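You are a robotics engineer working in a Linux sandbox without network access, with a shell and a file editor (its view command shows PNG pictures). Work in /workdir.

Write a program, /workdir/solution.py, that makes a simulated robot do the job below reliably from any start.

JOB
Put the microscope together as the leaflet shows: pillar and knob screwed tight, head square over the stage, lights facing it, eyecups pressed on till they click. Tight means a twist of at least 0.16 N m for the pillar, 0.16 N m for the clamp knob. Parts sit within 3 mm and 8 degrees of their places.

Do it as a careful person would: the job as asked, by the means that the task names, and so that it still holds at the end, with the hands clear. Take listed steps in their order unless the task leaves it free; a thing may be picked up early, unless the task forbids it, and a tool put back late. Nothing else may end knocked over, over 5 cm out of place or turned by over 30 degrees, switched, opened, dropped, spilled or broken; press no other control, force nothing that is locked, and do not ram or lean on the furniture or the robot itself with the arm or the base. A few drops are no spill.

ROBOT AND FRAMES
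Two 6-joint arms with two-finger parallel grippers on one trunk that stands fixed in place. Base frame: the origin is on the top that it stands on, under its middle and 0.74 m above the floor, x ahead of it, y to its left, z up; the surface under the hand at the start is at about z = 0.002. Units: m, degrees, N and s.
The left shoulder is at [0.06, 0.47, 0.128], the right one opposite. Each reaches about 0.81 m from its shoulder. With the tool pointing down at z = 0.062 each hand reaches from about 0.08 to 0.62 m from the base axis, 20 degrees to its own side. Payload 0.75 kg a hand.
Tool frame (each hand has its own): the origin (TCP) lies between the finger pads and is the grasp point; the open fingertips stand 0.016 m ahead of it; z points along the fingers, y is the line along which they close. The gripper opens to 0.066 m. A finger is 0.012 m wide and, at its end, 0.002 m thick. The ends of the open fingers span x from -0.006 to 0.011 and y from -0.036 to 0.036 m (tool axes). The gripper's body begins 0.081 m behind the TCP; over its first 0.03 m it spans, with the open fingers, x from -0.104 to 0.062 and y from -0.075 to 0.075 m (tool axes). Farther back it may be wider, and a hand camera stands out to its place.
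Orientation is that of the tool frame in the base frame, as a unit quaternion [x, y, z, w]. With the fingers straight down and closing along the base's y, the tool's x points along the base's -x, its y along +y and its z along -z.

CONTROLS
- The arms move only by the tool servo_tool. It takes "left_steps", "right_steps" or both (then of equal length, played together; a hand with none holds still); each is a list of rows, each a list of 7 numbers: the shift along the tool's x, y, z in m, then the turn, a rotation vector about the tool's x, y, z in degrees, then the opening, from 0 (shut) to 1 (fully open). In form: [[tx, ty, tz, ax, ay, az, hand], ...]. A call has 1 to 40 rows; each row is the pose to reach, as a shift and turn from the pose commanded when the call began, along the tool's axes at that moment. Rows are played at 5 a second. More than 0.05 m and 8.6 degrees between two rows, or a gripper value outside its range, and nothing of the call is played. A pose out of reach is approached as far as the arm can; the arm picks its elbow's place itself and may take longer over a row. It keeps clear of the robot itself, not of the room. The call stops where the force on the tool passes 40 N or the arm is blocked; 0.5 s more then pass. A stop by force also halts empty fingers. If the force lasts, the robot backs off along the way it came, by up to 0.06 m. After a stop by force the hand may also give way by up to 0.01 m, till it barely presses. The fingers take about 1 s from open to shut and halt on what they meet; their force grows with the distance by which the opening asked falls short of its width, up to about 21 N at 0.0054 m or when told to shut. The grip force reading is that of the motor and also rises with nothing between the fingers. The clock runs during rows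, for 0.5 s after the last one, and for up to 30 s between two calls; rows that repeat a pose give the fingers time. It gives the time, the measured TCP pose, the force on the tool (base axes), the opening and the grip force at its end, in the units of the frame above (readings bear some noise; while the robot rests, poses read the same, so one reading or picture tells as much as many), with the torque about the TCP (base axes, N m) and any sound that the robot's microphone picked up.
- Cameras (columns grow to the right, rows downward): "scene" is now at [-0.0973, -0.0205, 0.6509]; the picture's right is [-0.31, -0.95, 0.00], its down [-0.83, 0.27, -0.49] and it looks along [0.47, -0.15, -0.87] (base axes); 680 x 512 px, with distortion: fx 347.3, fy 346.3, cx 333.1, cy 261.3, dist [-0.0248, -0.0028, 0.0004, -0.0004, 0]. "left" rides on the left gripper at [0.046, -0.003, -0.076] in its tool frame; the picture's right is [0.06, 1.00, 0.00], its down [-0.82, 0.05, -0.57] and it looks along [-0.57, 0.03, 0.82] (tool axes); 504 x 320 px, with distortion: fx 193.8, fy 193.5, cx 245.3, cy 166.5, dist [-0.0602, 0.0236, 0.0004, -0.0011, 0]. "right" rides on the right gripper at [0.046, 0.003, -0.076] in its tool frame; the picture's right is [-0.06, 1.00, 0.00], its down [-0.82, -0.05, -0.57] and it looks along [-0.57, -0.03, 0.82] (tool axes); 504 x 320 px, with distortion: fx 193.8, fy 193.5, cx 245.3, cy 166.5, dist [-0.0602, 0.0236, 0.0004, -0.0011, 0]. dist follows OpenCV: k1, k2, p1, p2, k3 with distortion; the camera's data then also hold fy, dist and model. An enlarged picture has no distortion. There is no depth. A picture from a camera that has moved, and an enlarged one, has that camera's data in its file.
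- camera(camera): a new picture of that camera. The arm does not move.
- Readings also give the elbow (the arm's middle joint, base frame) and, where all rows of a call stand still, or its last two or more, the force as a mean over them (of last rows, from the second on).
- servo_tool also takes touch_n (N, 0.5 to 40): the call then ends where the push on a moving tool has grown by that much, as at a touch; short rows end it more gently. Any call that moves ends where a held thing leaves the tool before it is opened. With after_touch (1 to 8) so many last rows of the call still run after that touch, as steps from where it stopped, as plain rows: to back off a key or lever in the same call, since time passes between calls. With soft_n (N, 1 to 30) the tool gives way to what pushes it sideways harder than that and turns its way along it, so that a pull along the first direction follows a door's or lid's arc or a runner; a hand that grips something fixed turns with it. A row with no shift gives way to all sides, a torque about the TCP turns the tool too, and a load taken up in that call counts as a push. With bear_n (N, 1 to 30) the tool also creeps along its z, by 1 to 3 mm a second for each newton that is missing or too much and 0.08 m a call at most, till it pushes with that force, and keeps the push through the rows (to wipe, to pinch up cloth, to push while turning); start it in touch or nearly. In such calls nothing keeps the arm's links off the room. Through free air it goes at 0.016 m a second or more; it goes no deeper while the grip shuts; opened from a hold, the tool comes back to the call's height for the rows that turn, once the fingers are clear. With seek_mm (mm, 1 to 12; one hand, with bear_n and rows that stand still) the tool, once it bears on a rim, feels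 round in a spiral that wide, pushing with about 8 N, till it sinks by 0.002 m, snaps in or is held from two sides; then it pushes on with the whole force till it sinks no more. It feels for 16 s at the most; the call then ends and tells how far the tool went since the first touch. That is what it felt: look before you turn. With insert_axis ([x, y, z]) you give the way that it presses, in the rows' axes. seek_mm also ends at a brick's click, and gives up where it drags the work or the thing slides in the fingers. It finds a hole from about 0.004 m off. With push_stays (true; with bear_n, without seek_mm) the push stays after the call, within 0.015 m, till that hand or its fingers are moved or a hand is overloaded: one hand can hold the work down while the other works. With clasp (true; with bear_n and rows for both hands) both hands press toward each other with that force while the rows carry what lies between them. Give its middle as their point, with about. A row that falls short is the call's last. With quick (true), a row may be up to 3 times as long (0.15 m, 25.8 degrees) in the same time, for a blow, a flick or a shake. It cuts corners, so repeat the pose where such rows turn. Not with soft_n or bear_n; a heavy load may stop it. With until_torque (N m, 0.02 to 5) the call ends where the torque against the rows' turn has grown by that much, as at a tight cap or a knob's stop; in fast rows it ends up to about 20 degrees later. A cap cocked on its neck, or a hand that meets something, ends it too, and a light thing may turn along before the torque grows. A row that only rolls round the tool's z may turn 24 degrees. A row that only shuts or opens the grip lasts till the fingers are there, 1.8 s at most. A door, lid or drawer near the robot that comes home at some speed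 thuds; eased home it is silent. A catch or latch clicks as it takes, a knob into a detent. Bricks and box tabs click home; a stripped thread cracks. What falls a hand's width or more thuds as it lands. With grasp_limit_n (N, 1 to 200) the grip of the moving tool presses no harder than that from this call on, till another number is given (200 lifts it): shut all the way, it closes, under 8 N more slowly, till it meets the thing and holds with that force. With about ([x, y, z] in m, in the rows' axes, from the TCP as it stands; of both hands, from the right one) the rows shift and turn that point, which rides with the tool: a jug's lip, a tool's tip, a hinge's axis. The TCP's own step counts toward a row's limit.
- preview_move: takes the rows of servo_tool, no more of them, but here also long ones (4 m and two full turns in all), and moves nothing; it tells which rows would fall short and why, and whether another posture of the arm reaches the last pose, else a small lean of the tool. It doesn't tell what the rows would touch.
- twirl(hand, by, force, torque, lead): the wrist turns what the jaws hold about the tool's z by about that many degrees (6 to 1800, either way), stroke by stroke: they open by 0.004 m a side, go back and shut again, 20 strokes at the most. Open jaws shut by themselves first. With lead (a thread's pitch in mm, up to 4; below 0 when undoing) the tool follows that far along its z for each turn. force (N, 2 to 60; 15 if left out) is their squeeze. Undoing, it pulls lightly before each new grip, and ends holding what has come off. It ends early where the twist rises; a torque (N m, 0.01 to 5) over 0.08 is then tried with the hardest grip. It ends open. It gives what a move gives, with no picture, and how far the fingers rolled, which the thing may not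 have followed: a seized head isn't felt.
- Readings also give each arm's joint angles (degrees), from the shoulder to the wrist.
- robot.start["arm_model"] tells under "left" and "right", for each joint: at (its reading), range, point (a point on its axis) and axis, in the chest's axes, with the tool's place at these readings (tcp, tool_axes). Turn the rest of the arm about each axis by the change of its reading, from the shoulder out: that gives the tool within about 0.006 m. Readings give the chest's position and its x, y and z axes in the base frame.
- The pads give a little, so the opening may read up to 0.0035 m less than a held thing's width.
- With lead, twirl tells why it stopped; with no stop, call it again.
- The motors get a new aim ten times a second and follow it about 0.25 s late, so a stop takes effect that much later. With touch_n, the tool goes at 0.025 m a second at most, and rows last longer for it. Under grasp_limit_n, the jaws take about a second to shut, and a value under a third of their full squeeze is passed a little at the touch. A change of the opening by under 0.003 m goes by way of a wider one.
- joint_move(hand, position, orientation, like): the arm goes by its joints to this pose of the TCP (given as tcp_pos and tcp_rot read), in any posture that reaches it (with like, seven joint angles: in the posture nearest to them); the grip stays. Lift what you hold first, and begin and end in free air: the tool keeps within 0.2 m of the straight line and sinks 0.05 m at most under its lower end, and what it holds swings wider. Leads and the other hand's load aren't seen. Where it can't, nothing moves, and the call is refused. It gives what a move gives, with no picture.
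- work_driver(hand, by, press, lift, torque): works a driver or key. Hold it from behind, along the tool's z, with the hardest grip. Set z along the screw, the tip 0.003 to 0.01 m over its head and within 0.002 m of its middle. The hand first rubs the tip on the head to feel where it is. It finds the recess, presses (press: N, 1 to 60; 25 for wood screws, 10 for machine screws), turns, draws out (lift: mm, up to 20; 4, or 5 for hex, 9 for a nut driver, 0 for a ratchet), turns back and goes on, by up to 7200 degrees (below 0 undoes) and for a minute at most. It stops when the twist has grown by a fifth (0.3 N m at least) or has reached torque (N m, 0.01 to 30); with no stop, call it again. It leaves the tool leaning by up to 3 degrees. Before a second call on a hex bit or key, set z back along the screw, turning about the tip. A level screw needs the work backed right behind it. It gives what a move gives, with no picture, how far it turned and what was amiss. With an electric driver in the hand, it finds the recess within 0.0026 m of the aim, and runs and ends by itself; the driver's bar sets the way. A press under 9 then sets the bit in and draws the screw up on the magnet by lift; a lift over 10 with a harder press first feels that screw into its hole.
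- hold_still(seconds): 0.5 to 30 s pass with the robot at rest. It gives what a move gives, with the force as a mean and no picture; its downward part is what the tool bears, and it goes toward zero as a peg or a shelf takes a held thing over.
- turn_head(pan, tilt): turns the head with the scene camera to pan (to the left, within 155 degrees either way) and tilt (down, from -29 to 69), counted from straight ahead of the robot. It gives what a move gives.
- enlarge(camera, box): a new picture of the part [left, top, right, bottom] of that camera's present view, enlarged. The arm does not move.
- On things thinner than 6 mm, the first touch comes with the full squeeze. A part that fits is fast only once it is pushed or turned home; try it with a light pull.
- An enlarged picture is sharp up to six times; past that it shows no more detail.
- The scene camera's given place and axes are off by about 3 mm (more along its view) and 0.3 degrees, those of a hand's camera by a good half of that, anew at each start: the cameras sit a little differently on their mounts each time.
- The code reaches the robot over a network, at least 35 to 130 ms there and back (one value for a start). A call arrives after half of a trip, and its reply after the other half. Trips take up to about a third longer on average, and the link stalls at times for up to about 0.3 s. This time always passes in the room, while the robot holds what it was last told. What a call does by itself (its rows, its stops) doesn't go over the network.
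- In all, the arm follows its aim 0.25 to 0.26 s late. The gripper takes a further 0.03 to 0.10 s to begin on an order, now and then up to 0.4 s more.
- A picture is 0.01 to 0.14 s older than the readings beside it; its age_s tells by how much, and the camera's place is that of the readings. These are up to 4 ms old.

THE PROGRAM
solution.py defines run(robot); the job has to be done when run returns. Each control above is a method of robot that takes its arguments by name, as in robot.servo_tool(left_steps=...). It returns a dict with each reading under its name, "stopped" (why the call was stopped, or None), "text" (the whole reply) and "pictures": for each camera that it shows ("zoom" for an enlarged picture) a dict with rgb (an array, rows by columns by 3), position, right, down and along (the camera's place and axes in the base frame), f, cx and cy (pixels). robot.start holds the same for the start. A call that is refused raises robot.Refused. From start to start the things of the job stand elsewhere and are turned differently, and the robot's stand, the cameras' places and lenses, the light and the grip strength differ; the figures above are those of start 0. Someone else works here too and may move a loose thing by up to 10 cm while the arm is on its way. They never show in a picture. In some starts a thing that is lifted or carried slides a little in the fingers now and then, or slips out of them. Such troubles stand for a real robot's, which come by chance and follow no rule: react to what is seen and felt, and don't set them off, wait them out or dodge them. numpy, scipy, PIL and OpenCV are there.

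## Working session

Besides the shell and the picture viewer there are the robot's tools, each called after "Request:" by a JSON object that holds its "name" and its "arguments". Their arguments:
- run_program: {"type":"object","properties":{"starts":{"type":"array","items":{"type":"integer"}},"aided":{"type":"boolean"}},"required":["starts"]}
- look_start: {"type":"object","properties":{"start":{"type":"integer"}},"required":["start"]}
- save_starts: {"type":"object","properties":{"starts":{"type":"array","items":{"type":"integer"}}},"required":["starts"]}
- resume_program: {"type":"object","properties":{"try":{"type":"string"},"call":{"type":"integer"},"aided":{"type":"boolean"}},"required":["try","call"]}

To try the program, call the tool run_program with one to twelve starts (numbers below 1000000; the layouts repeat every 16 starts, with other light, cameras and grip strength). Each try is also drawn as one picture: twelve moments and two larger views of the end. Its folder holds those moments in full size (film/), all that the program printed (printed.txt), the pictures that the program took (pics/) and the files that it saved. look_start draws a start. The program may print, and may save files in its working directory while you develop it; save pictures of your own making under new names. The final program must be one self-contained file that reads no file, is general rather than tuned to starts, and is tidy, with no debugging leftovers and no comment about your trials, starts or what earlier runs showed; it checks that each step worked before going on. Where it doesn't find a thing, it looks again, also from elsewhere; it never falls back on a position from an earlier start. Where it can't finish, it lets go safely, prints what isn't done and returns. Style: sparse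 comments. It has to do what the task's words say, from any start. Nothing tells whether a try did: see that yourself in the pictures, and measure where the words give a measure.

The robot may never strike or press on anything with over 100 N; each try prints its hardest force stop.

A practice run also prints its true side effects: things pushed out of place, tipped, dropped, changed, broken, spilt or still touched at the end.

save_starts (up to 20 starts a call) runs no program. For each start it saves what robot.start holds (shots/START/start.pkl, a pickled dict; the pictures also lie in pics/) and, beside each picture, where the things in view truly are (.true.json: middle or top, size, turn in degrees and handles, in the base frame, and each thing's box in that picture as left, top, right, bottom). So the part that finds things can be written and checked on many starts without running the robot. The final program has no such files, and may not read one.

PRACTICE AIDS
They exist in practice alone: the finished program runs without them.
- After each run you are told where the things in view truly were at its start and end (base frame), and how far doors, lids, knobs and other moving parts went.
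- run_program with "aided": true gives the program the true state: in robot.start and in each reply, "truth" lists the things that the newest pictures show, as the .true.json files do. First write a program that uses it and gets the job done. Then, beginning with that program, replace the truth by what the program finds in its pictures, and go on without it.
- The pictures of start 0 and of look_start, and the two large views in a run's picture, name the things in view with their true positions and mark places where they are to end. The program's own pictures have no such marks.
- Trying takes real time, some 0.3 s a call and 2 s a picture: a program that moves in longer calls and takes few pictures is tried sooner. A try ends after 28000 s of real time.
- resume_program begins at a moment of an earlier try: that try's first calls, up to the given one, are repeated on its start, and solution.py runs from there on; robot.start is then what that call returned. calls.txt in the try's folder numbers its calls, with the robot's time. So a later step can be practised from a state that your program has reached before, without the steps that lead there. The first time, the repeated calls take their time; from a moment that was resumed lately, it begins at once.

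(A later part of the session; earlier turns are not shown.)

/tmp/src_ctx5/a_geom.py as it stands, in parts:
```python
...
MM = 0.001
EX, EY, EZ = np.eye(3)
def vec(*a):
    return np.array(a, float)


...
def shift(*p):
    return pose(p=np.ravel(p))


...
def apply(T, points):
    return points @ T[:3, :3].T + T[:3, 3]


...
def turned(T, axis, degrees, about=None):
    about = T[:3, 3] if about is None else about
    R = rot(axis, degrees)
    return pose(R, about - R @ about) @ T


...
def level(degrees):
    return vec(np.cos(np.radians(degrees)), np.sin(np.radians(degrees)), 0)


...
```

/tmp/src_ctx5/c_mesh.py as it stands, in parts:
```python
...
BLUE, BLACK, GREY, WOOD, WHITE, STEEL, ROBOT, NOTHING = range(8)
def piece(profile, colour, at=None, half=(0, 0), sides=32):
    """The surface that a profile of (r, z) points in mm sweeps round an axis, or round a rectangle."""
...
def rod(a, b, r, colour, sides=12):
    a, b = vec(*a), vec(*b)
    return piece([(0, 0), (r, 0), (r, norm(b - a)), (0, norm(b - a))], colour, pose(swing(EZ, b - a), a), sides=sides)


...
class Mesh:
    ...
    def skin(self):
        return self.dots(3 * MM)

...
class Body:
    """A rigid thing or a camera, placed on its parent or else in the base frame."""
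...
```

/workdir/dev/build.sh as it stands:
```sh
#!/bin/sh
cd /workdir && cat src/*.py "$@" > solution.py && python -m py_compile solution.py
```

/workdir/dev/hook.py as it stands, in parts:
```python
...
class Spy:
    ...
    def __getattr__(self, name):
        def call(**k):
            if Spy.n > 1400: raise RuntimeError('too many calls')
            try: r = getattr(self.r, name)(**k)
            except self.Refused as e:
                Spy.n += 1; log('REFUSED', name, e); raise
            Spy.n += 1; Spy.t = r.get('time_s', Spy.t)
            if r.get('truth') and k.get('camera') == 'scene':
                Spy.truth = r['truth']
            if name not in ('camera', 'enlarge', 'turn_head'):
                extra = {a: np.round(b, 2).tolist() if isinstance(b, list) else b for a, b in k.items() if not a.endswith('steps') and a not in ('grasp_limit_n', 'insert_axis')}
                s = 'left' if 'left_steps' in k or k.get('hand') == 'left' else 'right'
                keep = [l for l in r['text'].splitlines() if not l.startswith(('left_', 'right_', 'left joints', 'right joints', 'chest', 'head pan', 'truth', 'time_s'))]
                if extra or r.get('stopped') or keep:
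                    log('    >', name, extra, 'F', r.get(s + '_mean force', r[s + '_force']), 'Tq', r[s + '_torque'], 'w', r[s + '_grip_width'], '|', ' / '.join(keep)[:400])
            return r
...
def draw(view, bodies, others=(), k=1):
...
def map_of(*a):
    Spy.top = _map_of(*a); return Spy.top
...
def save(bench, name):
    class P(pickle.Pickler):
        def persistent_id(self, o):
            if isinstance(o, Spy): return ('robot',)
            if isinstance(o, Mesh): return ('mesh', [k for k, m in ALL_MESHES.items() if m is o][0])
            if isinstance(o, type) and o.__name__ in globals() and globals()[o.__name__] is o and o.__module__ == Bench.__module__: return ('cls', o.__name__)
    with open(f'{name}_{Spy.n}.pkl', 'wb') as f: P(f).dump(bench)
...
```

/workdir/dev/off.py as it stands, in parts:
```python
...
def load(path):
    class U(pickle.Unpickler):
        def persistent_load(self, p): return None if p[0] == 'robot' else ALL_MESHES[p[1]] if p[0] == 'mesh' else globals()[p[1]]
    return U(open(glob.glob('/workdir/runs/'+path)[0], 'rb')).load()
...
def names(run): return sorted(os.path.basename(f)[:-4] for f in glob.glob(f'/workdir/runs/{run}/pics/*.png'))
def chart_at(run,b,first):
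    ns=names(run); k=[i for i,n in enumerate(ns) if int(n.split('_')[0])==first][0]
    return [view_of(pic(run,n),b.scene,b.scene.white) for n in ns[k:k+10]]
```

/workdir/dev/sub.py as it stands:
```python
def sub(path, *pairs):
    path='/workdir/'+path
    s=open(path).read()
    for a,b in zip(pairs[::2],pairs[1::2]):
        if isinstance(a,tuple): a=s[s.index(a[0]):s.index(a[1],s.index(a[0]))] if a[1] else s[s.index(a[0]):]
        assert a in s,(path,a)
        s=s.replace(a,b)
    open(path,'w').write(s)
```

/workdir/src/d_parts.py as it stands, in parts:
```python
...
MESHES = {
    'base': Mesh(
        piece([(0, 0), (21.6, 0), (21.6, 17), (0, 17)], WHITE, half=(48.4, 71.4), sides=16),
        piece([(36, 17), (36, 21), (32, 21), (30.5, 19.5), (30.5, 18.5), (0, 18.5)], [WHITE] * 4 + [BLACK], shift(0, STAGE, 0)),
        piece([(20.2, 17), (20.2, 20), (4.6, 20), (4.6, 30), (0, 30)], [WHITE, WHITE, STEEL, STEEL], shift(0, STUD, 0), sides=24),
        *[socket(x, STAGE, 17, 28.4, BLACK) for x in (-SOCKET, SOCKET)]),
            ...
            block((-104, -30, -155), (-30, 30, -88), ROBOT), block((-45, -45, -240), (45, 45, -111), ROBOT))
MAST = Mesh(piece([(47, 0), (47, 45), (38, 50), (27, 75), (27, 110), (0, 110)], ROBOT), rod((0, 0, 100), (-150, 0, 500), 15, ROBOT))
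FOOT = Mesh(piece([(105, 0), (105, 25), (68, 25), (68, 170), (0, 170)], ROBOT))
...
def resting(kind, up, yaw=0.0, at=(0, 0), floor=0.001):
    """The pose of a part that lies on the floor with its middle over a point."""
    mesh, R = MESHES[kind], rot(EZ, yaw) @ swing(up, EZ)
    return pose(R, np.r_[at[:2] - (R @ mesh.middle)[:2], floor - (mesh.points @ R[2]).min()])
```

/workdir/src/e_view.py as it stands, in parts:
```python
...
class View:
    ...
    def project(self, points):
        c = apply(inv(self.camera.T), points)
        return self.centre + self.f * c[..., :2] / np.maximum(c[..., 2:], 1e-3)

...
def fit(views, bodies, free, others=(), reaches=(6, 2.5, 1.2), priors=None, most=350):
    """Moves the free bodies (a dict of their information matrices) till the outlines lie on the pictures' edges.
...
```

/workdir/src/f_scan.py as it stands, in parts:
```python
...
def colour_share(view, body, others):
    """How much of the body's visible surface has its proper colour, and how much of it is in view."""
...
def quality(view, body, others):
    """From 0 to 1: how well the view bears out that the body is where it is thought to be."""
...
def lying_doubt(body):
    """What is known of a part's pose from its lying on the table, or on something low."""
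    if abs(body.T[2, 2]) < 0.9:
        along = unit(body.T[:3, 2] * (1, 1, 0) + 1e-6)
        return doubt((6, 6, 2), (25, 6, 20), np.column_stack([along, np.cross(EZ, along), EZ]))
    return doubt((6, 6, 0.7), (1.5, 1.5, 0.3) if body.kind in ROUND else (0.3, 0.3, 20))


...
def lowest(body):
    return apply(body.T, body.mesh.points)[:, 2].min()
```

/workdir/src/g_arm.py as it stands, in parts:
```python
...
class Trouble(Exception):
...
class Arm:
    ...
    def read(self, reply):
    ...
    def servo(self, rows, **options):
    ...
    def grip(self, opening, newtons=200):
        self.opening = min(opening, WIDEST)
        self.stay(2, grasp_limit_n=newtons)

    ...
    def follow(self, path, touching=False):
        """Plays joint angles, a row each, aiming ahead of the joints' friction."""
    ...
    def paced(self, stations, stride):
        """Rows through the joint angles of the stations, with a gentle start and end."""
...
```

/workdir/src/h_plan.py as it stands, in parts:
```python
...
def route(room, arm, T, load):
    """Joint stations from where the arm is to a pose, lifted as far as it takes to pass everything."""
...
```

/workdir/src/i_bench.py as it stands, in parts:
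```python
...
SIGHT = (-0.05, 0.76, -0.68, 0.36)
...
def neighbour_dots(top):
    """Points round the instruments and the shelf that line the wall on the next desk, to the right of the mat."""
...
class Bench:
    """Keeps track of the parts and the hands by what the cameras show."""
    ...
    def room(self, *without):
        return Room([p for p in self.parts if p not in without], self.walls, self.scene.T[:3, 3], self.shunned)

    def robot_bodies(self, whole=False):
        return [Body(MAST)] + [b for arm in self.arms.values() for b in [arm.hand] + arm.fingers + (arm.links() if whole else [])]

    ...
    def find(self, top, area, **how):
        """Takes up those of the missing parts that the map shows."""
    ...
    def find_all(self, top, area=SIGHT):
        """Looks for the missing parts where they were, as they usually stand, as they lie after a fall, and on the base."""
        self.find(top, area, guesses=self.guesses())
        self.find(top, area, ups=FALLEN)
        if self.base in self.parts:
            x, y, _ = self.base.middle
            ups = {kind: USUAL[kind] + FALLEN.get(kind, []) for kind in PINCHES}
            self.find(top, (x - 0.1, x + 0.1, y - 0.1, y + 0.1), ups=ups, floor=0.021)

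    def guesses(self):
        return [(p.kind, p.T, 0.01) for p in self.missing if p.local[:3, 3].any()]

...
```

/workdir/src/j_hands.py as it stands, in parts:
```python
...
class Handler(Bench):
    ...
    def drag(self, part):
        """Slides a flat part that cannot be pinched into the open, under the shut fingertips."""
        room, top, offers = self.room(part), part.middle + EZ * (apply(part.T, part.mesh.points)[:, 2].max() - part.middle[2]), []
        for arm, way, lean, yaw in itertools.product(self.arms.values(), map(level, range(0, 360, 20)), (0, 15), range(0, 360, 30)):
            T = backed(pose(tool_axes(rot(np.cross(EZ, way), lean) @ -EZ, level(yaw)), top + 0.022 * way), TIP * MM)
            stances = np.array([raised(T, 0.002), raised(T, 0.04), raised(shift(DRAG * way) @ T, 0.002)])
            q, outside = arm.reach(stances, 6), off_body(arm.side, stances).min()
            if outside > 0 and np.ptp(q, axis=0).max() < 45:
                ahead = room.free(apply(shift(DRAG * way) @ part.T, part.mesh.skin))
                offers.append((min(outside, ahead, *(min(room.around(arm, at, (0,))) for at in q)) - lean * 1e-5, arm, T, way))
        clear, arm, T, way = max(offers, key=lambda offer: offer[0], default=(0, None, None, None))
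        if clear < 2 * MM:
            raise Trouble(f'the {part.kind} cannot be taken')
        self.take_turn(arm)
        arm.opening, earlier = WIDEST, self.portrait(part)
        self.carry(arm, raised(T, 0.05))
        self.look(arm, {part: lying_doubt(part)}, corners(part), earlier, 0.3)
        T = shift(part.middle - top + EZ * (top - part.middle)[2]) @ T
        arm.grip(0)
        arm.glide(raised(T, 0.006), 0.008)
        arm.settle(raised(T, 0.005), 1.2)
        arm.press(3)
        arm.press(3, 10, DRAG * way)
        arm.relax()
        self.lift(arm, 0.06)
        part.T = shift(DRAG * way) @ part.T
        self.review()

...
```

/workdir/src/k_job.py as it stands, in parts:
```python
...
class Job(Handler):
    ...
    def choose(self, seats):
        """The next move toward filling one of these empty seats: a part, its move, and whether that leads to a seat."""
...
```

```bash
cd /workdir; cat > /tmp/e2.py <<'E'
exec(open('/workdir/dev/sub.py').read())
sub('src/j_hands.py',"T = shift(part.middle - top + EZ * (top - part.middle)[2]) @ T","T = shift((part.middle - top) * (1, 1, 0)) @ T")
E
python /tmp/e2.py
cat > dev/inject.py <<'E'

# ---- fault injection, development only
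FAULTS = []
_carry = Bench.carry
def carry(self, arm, T):
    if arm.held and arm.held.kind in FAULTS and not any(s.part is arm.held for s in self.seats):
        FAULTS.remove(arm.held.kind)
        path = arm.paced(route(self.room(arm.held), arm, T, apply(arm.held.local, arm.held.mesh.skin[::3])), 0.03)
        arm.follow(path[:max(2, int(len(path) * CHANCE.uniform(0.15, 0.6)))])
        log('INJECT drop', arm.held.kind, arm.held.middle * 1000, 'lowest', round(lowest(arm.held) * 1000))
        arm.servo([[0] * 6 + [1]] * 2); arm.grip(0)
        raise Trouble('injected drop')
    return _carry(self, arm, T)
Bench.carry = carry
_fill = Job.fill
def fill(self, seats):
    if 'base@' + seats[0].kind in FAULTS:
        FAULTS.remove('base@' + seats[0].kind)
        self.base.T = shift(level(CHANCE.uniform(0, 360)) * CHANCE.uniform(0.02, 0.07)) @ turned(self.base.T, EZ, CHANCE.uniform(-20, 20))
        log('INJECT base belief moved')
    return _fill(self, seats)
Job.fill = fill
_run2 = run
def run(robot):
    global CHANCE
    CHANCE = np.random.default_rng(int(robot.start['pictures']['scene']['rgb'].sum()))
    FAULTS.extend(CHANCE.choice(['head', 'head', 'head', 'bracket', 'bracket', 'pillar', 'plate', 'light', 'knob', 'eyepiece', 'eyepiece', 'eyecup', 'eyecup', 'base@light', 'base@bracket', 'base@eyepiece'], 3, replace=False))
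    FAULTS[:] = sorted(set(str(f) for f in FAULTS))
    log('FAULTS', FAULTS)
    _run2(robot)
E
cat > /tmp/t4.py <<'E'
exec(open('/workdir/dev/off.py').read())
for run in ['032_start32','032_start34','032_start46','032_start60','032_start35','032_start39']:
    b=load(run+'/'+sorted(os.path.basename(f) for f in glob.glob(f'runs/{run}/step_plate_*'))[0])
    ns=names(run); k=[i for i,n in enumerate(ns) if 'zoom' in n][0]; views=chart_at(run,b,int(ns[k-1].split('_')[0]))
    d=neighbour_dots(map_of(views,SIGHT)); print(run,len(d),d.min(0),d.max(0))
b=load('028_start17/step_plate_67*')
for p in b.parts: print(p.kind,p.middle*1000)
ns=names('028_start17'); print([n for n in ns if 'scene' in n])
plate=b.missing[0]
import types
class Stop(Exception): pass
def tt(arm): raise Stop
b.take_turn=tt
for xy in [(37,-18),(45,0),(30,-30),(20,45),(55,-20)]:
    plate.T=resting('plate',EZ,0,vec(*xy)*MM)
    if plate in b.missing: b.missing.remove(plate); b.parts.append(plate)
    t=time.time(); part,move,direct=b.choose(b.steps[0]); print(xy,'move',move.arm and move.arm.side, time.time()-t)
    try: b.drag(plate)
    except Stop:
        f=sys.exc_info()[2].tb_next.tb_frame.f_locals; print('  drag',f['clear'],f['arm'].side,f['way'],f['T'][:3,3]*1000,f['T'][:3,2],time.time()-t)
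    except Trouble as e: print(e)
E
python /tmp/t4.py
```

```text
032_start32 9714 [ 0.52 -0.87  0.  ] [ 0.77 -0.57  0.45]
032_start34 9714 [ 0.42 -0.87  0.  ] [ 0.67 -0.57  0.45]
032_start46 9714 [ 0.52 -0.87  0.  ] [ 0.77 -0.57  0.45]
032_start60 9714 [ 0.47 -0.93  0.  ] [ 0.72 -0.63  0.45]
032_start35 9714 [ 0.53 -0.87  0.  ] [ 0.77 -0.57  0.45]
032_start39 9714 [ 0.52 -0.87  0.  ] [ 0.77 -0.57  0.45]
base [ 301.   -183.16   17.  ]
rack [356.17 -51.31  11.84]
pillar [  98.04 -240.36   73.37]
head [ 217.81 -358.72   52.3 ]
bracket [ 450.82 -475.49   23.31]
light [309.69  99.82   9.7 ]
knob [388.34  47.99  12.56]
eyecup [ 460.07 -365.01   10.41]
light [344.76  -1.41  18.  ]
eyepiece [ 456.74 -150.29   20.59]
eyecup [449.55  41.31  10.38]
eyepiece [ 414.04 -293.91   20.57]
['000_scene', '005_scene', '006_scene', '024_scene', '039_scene', '056_scene', '067_scene', '112_scene', '120_scene', '176_scene', '231_scene', '243_scene', '255_scene', '267_scene', '279_scene', '291_scene', '303_scene', '315_scene', '327_scene', '339_scene', '351_scene']
(37, -18) move None 0.7898261547088623
the plate cannot be taken
(45, 0) move right 2.8394529819488525
  drag 0.0020804927328778137 left [1. 0. 0.] [71.14  0.   24.45] [-0.26  0.   -0.97] 3.649225950241089
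(30, -30) move None 0.49814295768737793
the plate cannot be taken
(20, 45) move left 5.166774272918701
  drag 0.006468194358899612 left [0.5  0.87 0.  ] [33.07 67.64 24.45] [-0.13 -0.22 -0.97] 6.084958553314209
(55, -20) move right 2.649203300476074
  drag 0.011539329683652948 left [ 0.94 -0.34  0.  ] [ 79.56 -28.94  24.45] [-0.24  0.09 -0.97] 3.8262760639190674
```

```bash
cd /workdir; sed -i 's/map(level, range(0, 360, 20)), (0, 15), range(0, 360, 30))/map(level, range(0, 360, 20)), (0, 15, 30, 45), range(0, 360, 30))/; s/top + 0.022 \* way/top + 0.024 * way/' src/j_hands.py; cat > /tmp/t4.py <<'E'
exec(open('/workdir/dev/off.py').read())
b=load('028_start17/step_plate_67*')
top=map_of(chart_at('028_start17',b,56),SIGHT)
plate=b.missing[0]
b.find_all(top); print('missing',[p.kind for p in b.missing],plate.middle*1000, quality(top,plate,b.parts+b.robot_bodies()))
cv2.imwrite('/tmp/a.png',draw(top,[plate],b.robot_bodies(),k=1)[-330:,330:730,::-1])
class Stop(Exception): pass
def tt(arm): raise Stop
b.take_turn=tt
for xy in [(37,-18),(30,-30),(34,0),(10,-35),(25,25)]:
    plate.T=resting('plate',EZ,0,vec(*xy)*MM)
    if plate in b.missing: b.missing.remove(plate); b.parts.append(plate)
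    t=time.time(); part,move,direct=b.choose(b.steps[0]); print(xy,'move',move.arm and move.arm.side, time.time()-t)
    try: b.drag(plate)
    except Stop:
        f=sys.exc_info()[2].tb_next.tb_frame.f_locals; print('  drag',f['clear'],f['arm'].side,f['way'],f['T'][:3,3]*1000,f['T'][:3,2],time.time()-t)
    except Trouble as e: print(e)
E
rm -f /tmp/a.png; python /tmp/t4.py; sed -n 131,173p src/f_scan.py
```

```text
missing ['plate'] [ 99.36 -44.25   4.99] 0.0
(37, -18) move None 0.8266398906707764
  drag 0.01442077080160003 right [ 0.94 -0.34  0.  ] [ 67.07 -28.94  22.86] [-0.47  0.17 -0.87] 3.0883615016937256
(30, -30) move None 0.39382028579711914
  drag 0.015279885578495531 right [ 0.77 -0.64  0.  ] [ 57.05 -52.7   20.31] [-0.54  0.45 -0.71] 2.0118086338043213
(34, 0) move None 0.3632075786590576
  drag 0.006969121213778772 right [1. 0. 0.] [66.    0.   22.86] [-0.5   0.   -0.87] 2.4806864261627197
(10, -35) move None 0.37918925285339355
  drag 0.008696051240365973 right [ 0.5  -0.87  0.  ] [ 26.   -62.71  22.86] [-0.25  0.43 -0.87] 1.7831802368164062
(25, 25) move None 0.30275630950927734
  drag 0.008435140822990293 left [0.77 0.64 0.  ] [52.05 47.7  20.31] [-0.54 -0.45 -0.71] 2.0409743785858154
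    """What is known of a part's pose from its lying on the table, or on something low."""
    if abs(body.T[2, 2]) < 0.9:
        along = unit(body.T[:3, 2] * (1, 1, 0) + 1e-6)
        return doubt((6, 6, 2), (25, 6, 20), np.column_stack([along, np.cross(EZ, along), EZ]))
    return doubt((6, 6, 0.7), (1.5, 1.5, 0.3) if body.kind in ROUND else (0.3, 0.3, 20))


def detect(top, wanted, known, area, ups=USUAL, floor=0.001, guesses=()):
    """Bodies for the wanted kinds, the plainest ones first; a guess is a kind, a pose, and how much it is favoured."""
    maps, offers = edge_maps(top), []
    for kind in dict.fromkeys(wanted):
        poses = scan(top, maps, kind, ups.get(kind, []), area, floor, 24 if kind == 'light' else 8)
        for T, favour in [(T, 0.0) for T in poses] + [(T, favour) for k, T, favour in guesses if k == kind]:
            body = Body(MESHES[kind], T, kind=kind)
            body.favour = favour
            fit([top], [body], {body: lying_doubt(body)}, known, (4, 2.5, 1.5), most=150)
            offers.append(body)
    wanted, bodies = list(wanted), []
    while offers:
        others = known + bodies
        scores = [quality(top, b, others) for b in offers]
        best = offers[int(np.argmax([s * (1 + 2 * b.mesh.radius + b.favour) for s, b in zip(scores, offers)]))]
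        best.score = scores[offers.index(best)]
        if best.score < 0.45:
            break
        offers.remove(best)
        if not any(overlap(top, best, b) for b in others if b.kind == best.kind or not best.favour):
            bodies.append(best)
            wanted.remove(best.kind)
        offers = [b for b in offers if b.kind in wanted]
    return bodies


def overlap(view, a, b):
    """Whether two bodies claim the same room or, if they are alike, the same piece of the view."""
    a, b = sorted((a, b), key=lambda body: body.mesh.radius)
    if norm(a.middle - b.middle) > a.mesh.radius + b.mesh.radius or {a.kind, b.kind} in [{'light', kind} for kind in FLAT]:
        return False
    mine, its = (apply(body.T, body.mesh.skin) for body in (a, b))
    if a.kind == b.kind and np.mean(cKDTree(view.project(its)).query(view.project(mine))[0] < 2) > 0.6:
        return True
    return np.mean(cKDTree(its).query(mine)[0] < 0.004) > (0.3 if a.kind != 'light' or b.kind == 'light' else 0.5)
```

View /tmp/a.png

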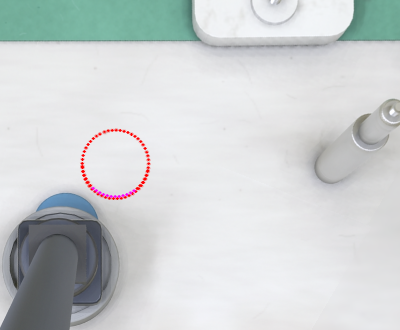

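```bash
cd /workdir; cat > /tmp/e3.py <<'E'
exec(open('/workdir/dev/sub.py').read())
sub('src/i_bench.py',
'''        """Looks for the missing parts where they were, as they usually stand, as they lie after a fall, and on the base."""
''','''        """Looks for the missing parts where they were, as they stand, as they lie after a fall, on the base and by the mast."""
''',
'''ups=ups, floor=0.021)
''','''ups=ups, floor=0.021)
        tucked = [resting('plate', EZ, 0, level(a) * d * MM) for a in range(-130, 131, 10) for d in (34, 42, 50, 58)]
        self.find(top, area, ups={}, guesses=[('plate', T, 0.0) for T in tucked])
''')
E
python /tmp/e3.py; sed -i '/^class Stop/,$d' /tmp/t4.py; python /tmp/t4.py; grep -n "^def scan" -A8 src/f_scan.py
```

```text
missing ['plate'] [ 99.36 -44.25   4.99] 0.0
51:def scan(top, maps, kind, ups, area, floor, most):
52-    """The likeliest poses of a part in the area, from laying its outline over the edge maps."""
53-    mesh, eye = MESHES[kind], top.eye
54-    step = 0.003 if mesh.radius < 0.05 else 0.004
55-    x, y = np.meshgrid(np.arange(area[0], area[1], step), np.arange(area[2], area[3], step))
56-    spots = ((eye[1] - y) + 1j * (eye[0] - x)).ravel().astype(np.complex64)
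57-    probe = View(np.empty((4000, 4000, 0)), top.f, vec(2000, 2000), top.camera)
58-    height, width = maps.shape[2:]
59-    band = np.round(np.abs(spots) / (0.25 * eye[2]) - 0.5)
```

```bash
cd /workdir; cat > /tmp/t5.py <<'E'
exec(open('/workdir/dev/off.py').read())
b=load('028_start17/step_plate_67*')
top=map_of(chart_at('028_start17',b,56),SIGHT)
others=b.parts+b.robot_bodies(); R=[]
for a in range(-40,21,10):
  for d in (34,42,50):
    p=Body(MESHES['plate'],resting('plate',EZ,0,level(a)*d*MM),kind='plate')
    fit([top],[p],{p:lying_doubt(p)},others,(4,2.5,1.5),most=150)
    R.append((quality(top,p,others),p))
R.sort(key=lambda r:-r[0])
for q,p in R[:4]: print(q,p.middle*1000,colour_share(top,p,others))
im=draw(top,[R[0][1]],others,k=4)
c=(top.project(vec(0.02,0,0))*4).astype(int)
cv2.imwrite('/tmp/a.png',im[c[1]-300:c[1]+200,c[0]-300:c[0]+300,::-1])
E
rm -f /tmp/a.png; python /tmp/t5.py
```

```text
0.38728670465368153 [43.35  0.3   4.99] (0.6683754324913025, 0.3268765133171913)
0.3866759131327166 [43.36  0.39  4.98] (0.6677944660186768, 0.3268765133171913)
0.38589680458853304 [43.35  0.45  4.98] (0.6670534014701843, 0.3268765133171913)
0.3829913620041952 [43.25  0.32  5.01] (0.6642898321151733, 0.3268765133171913)
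```

View /tmp/a.png

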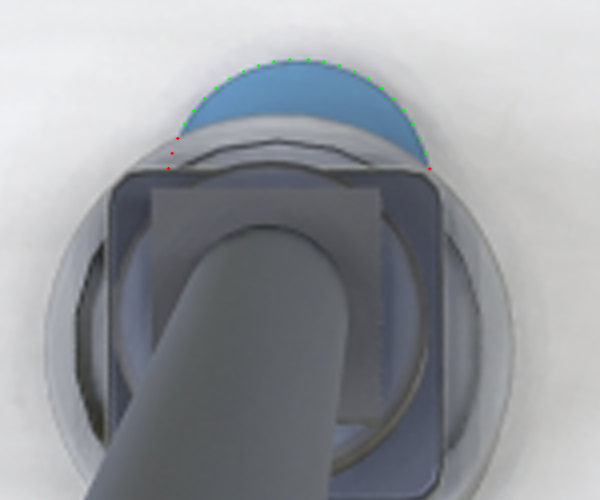

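```bash
cd /workdir; cat > /tmp/e4.py <<'E'
exec(open('/workdir/dev/sub.py').read())
sub('src/d_parts.py',"MAST = Mesh(piece([(47, 0), (47, 45), (38, 50), (27, 75), (27, 110), (0, 110)], ROBOT), rod((0, 0, 100), (-150, 0, 500), 15, ROBOT))",
"""MAST = Mesh(piece([(50, 0), (50, 45), (38, 50), (27, 75), (27, 110), (0, 110)], ROBOT, shift(4, 0, 0)),
            rod((0, 0, 100), (-150, 0, 500), 15, ROBOT))""")
E
python /tmp/e4.py; python /tmp/t5.py; cat >> /tmp/t4.py <<'E'
class Stop(Exception): pass
def tt(arm): raise Stop
b.take_turn=tt
for xy in [(43,0),(37,-18),(30,-30),(36,0),(25,30),(50,0),(55,10)]:
    plate.T=resting('plate',EZ,0,vec(*xy)*MM)
    if plate in b.missing: b.missing.remove(plate); b.parts.append(plate)
    t=time.time(); part,move,direct=b.choose(b.steps[0]); print(xy,'move',move.arm and move.arm.side, move.cost)
    try: b.drag(plate)
    except Stop:
        f=sys.exc_info()[2].tb_next.tb_frame.f_locals; print('  drag',f['clear'],f['arm'].side,f['way'],f['T'][:3,3]*1000,f['T'][:3,2],time.time()-t)
    except Trouble as e: print(e)
E
python /tmp/t4.py
```

```text
0.5497468633061854 [43.34  0.25  4.98] (1.0, 0.17191283292978207)
0.5477657935285053 [43.25  0.26  5.01] (1.0, 0.1694915254237288)
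0.5477657935285053 [43.36  0.35  4.98] (1.0, 0.1694915254237288)
0.5477657935285053 [43.35  0.46  4.98] (1.0, 0.1694915254237288)
missing [] [43.39  0.47  4.95] 0.5517279330838653
(43, 0) move None inf
  drag 0.008954193169554259 right [1. 0. 0.] [75.    0.   22.86] [-0.5   0.   -0.87] 2.4545249938964844
(37, -18) move None inf
  drag 0.007422250725075507 right [ 0.94 -0.34  0.  ] [ 67.07 -28.94  22.86] [-0.47  0.17 -0.87] 2.1382293701171875
(30, -30) move None inf
  drag 0.009807491177260248 right [ 0.77 -0.64  0.  ] [ 54.51 -50.57  22.86] [-0.38  0.32 -0.87] 1.7857630252838135
(36, 0) move None inf
  drag 0.0021166512416085897 right [1. 0. 0.] [68.    0.   22.86] [-0.5   0.   -0.87] 1.8178014755249023
(25, 30) move None inf
  drag 0.006561600678120745 left [0.5  0.87 0.  ] [41.   57.71 22.86] [-0.25 -0.43 -0.87] 1.4861907958984375
(50, 0) move None inf
  drag 0.015930834211933788 right [1. 0. 0.] [82.    0.   22.86] [-0.5   0.   -0.87] 3.140415668487549
(55, 10) move right 8.428253911112128
  drag 0.0197 right [1. 0. 0.] [87.   10.   22.86] [-0.5   0.   -0.87] 5.044156312942505
```

```bash
cd /workdir; cat >> dev/inject.py <<'E'
_look2 = Bench.look
def look(self, arm, subjects, focus, *a, **k):
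    q = _look2(self, arm, subjects, focus, *a, **k)
    if arm.held in subjects and CHANCE.random() < 0.08:
        self.kept = (arm.side, [(v.rgb.astype(np.float16), v.f, v.centre, v.camera) for v in Spy.views]); save(self, 'held_' + arm.held.kind); self.kept = None
    return q
Bench.look = look
E
sed -i 's/Spy.n > 1400/Spy.n > 1700/' dev/hook.py; dev/build.sh dev/hook.py dev/inject.py
```

```text
(no output)
```

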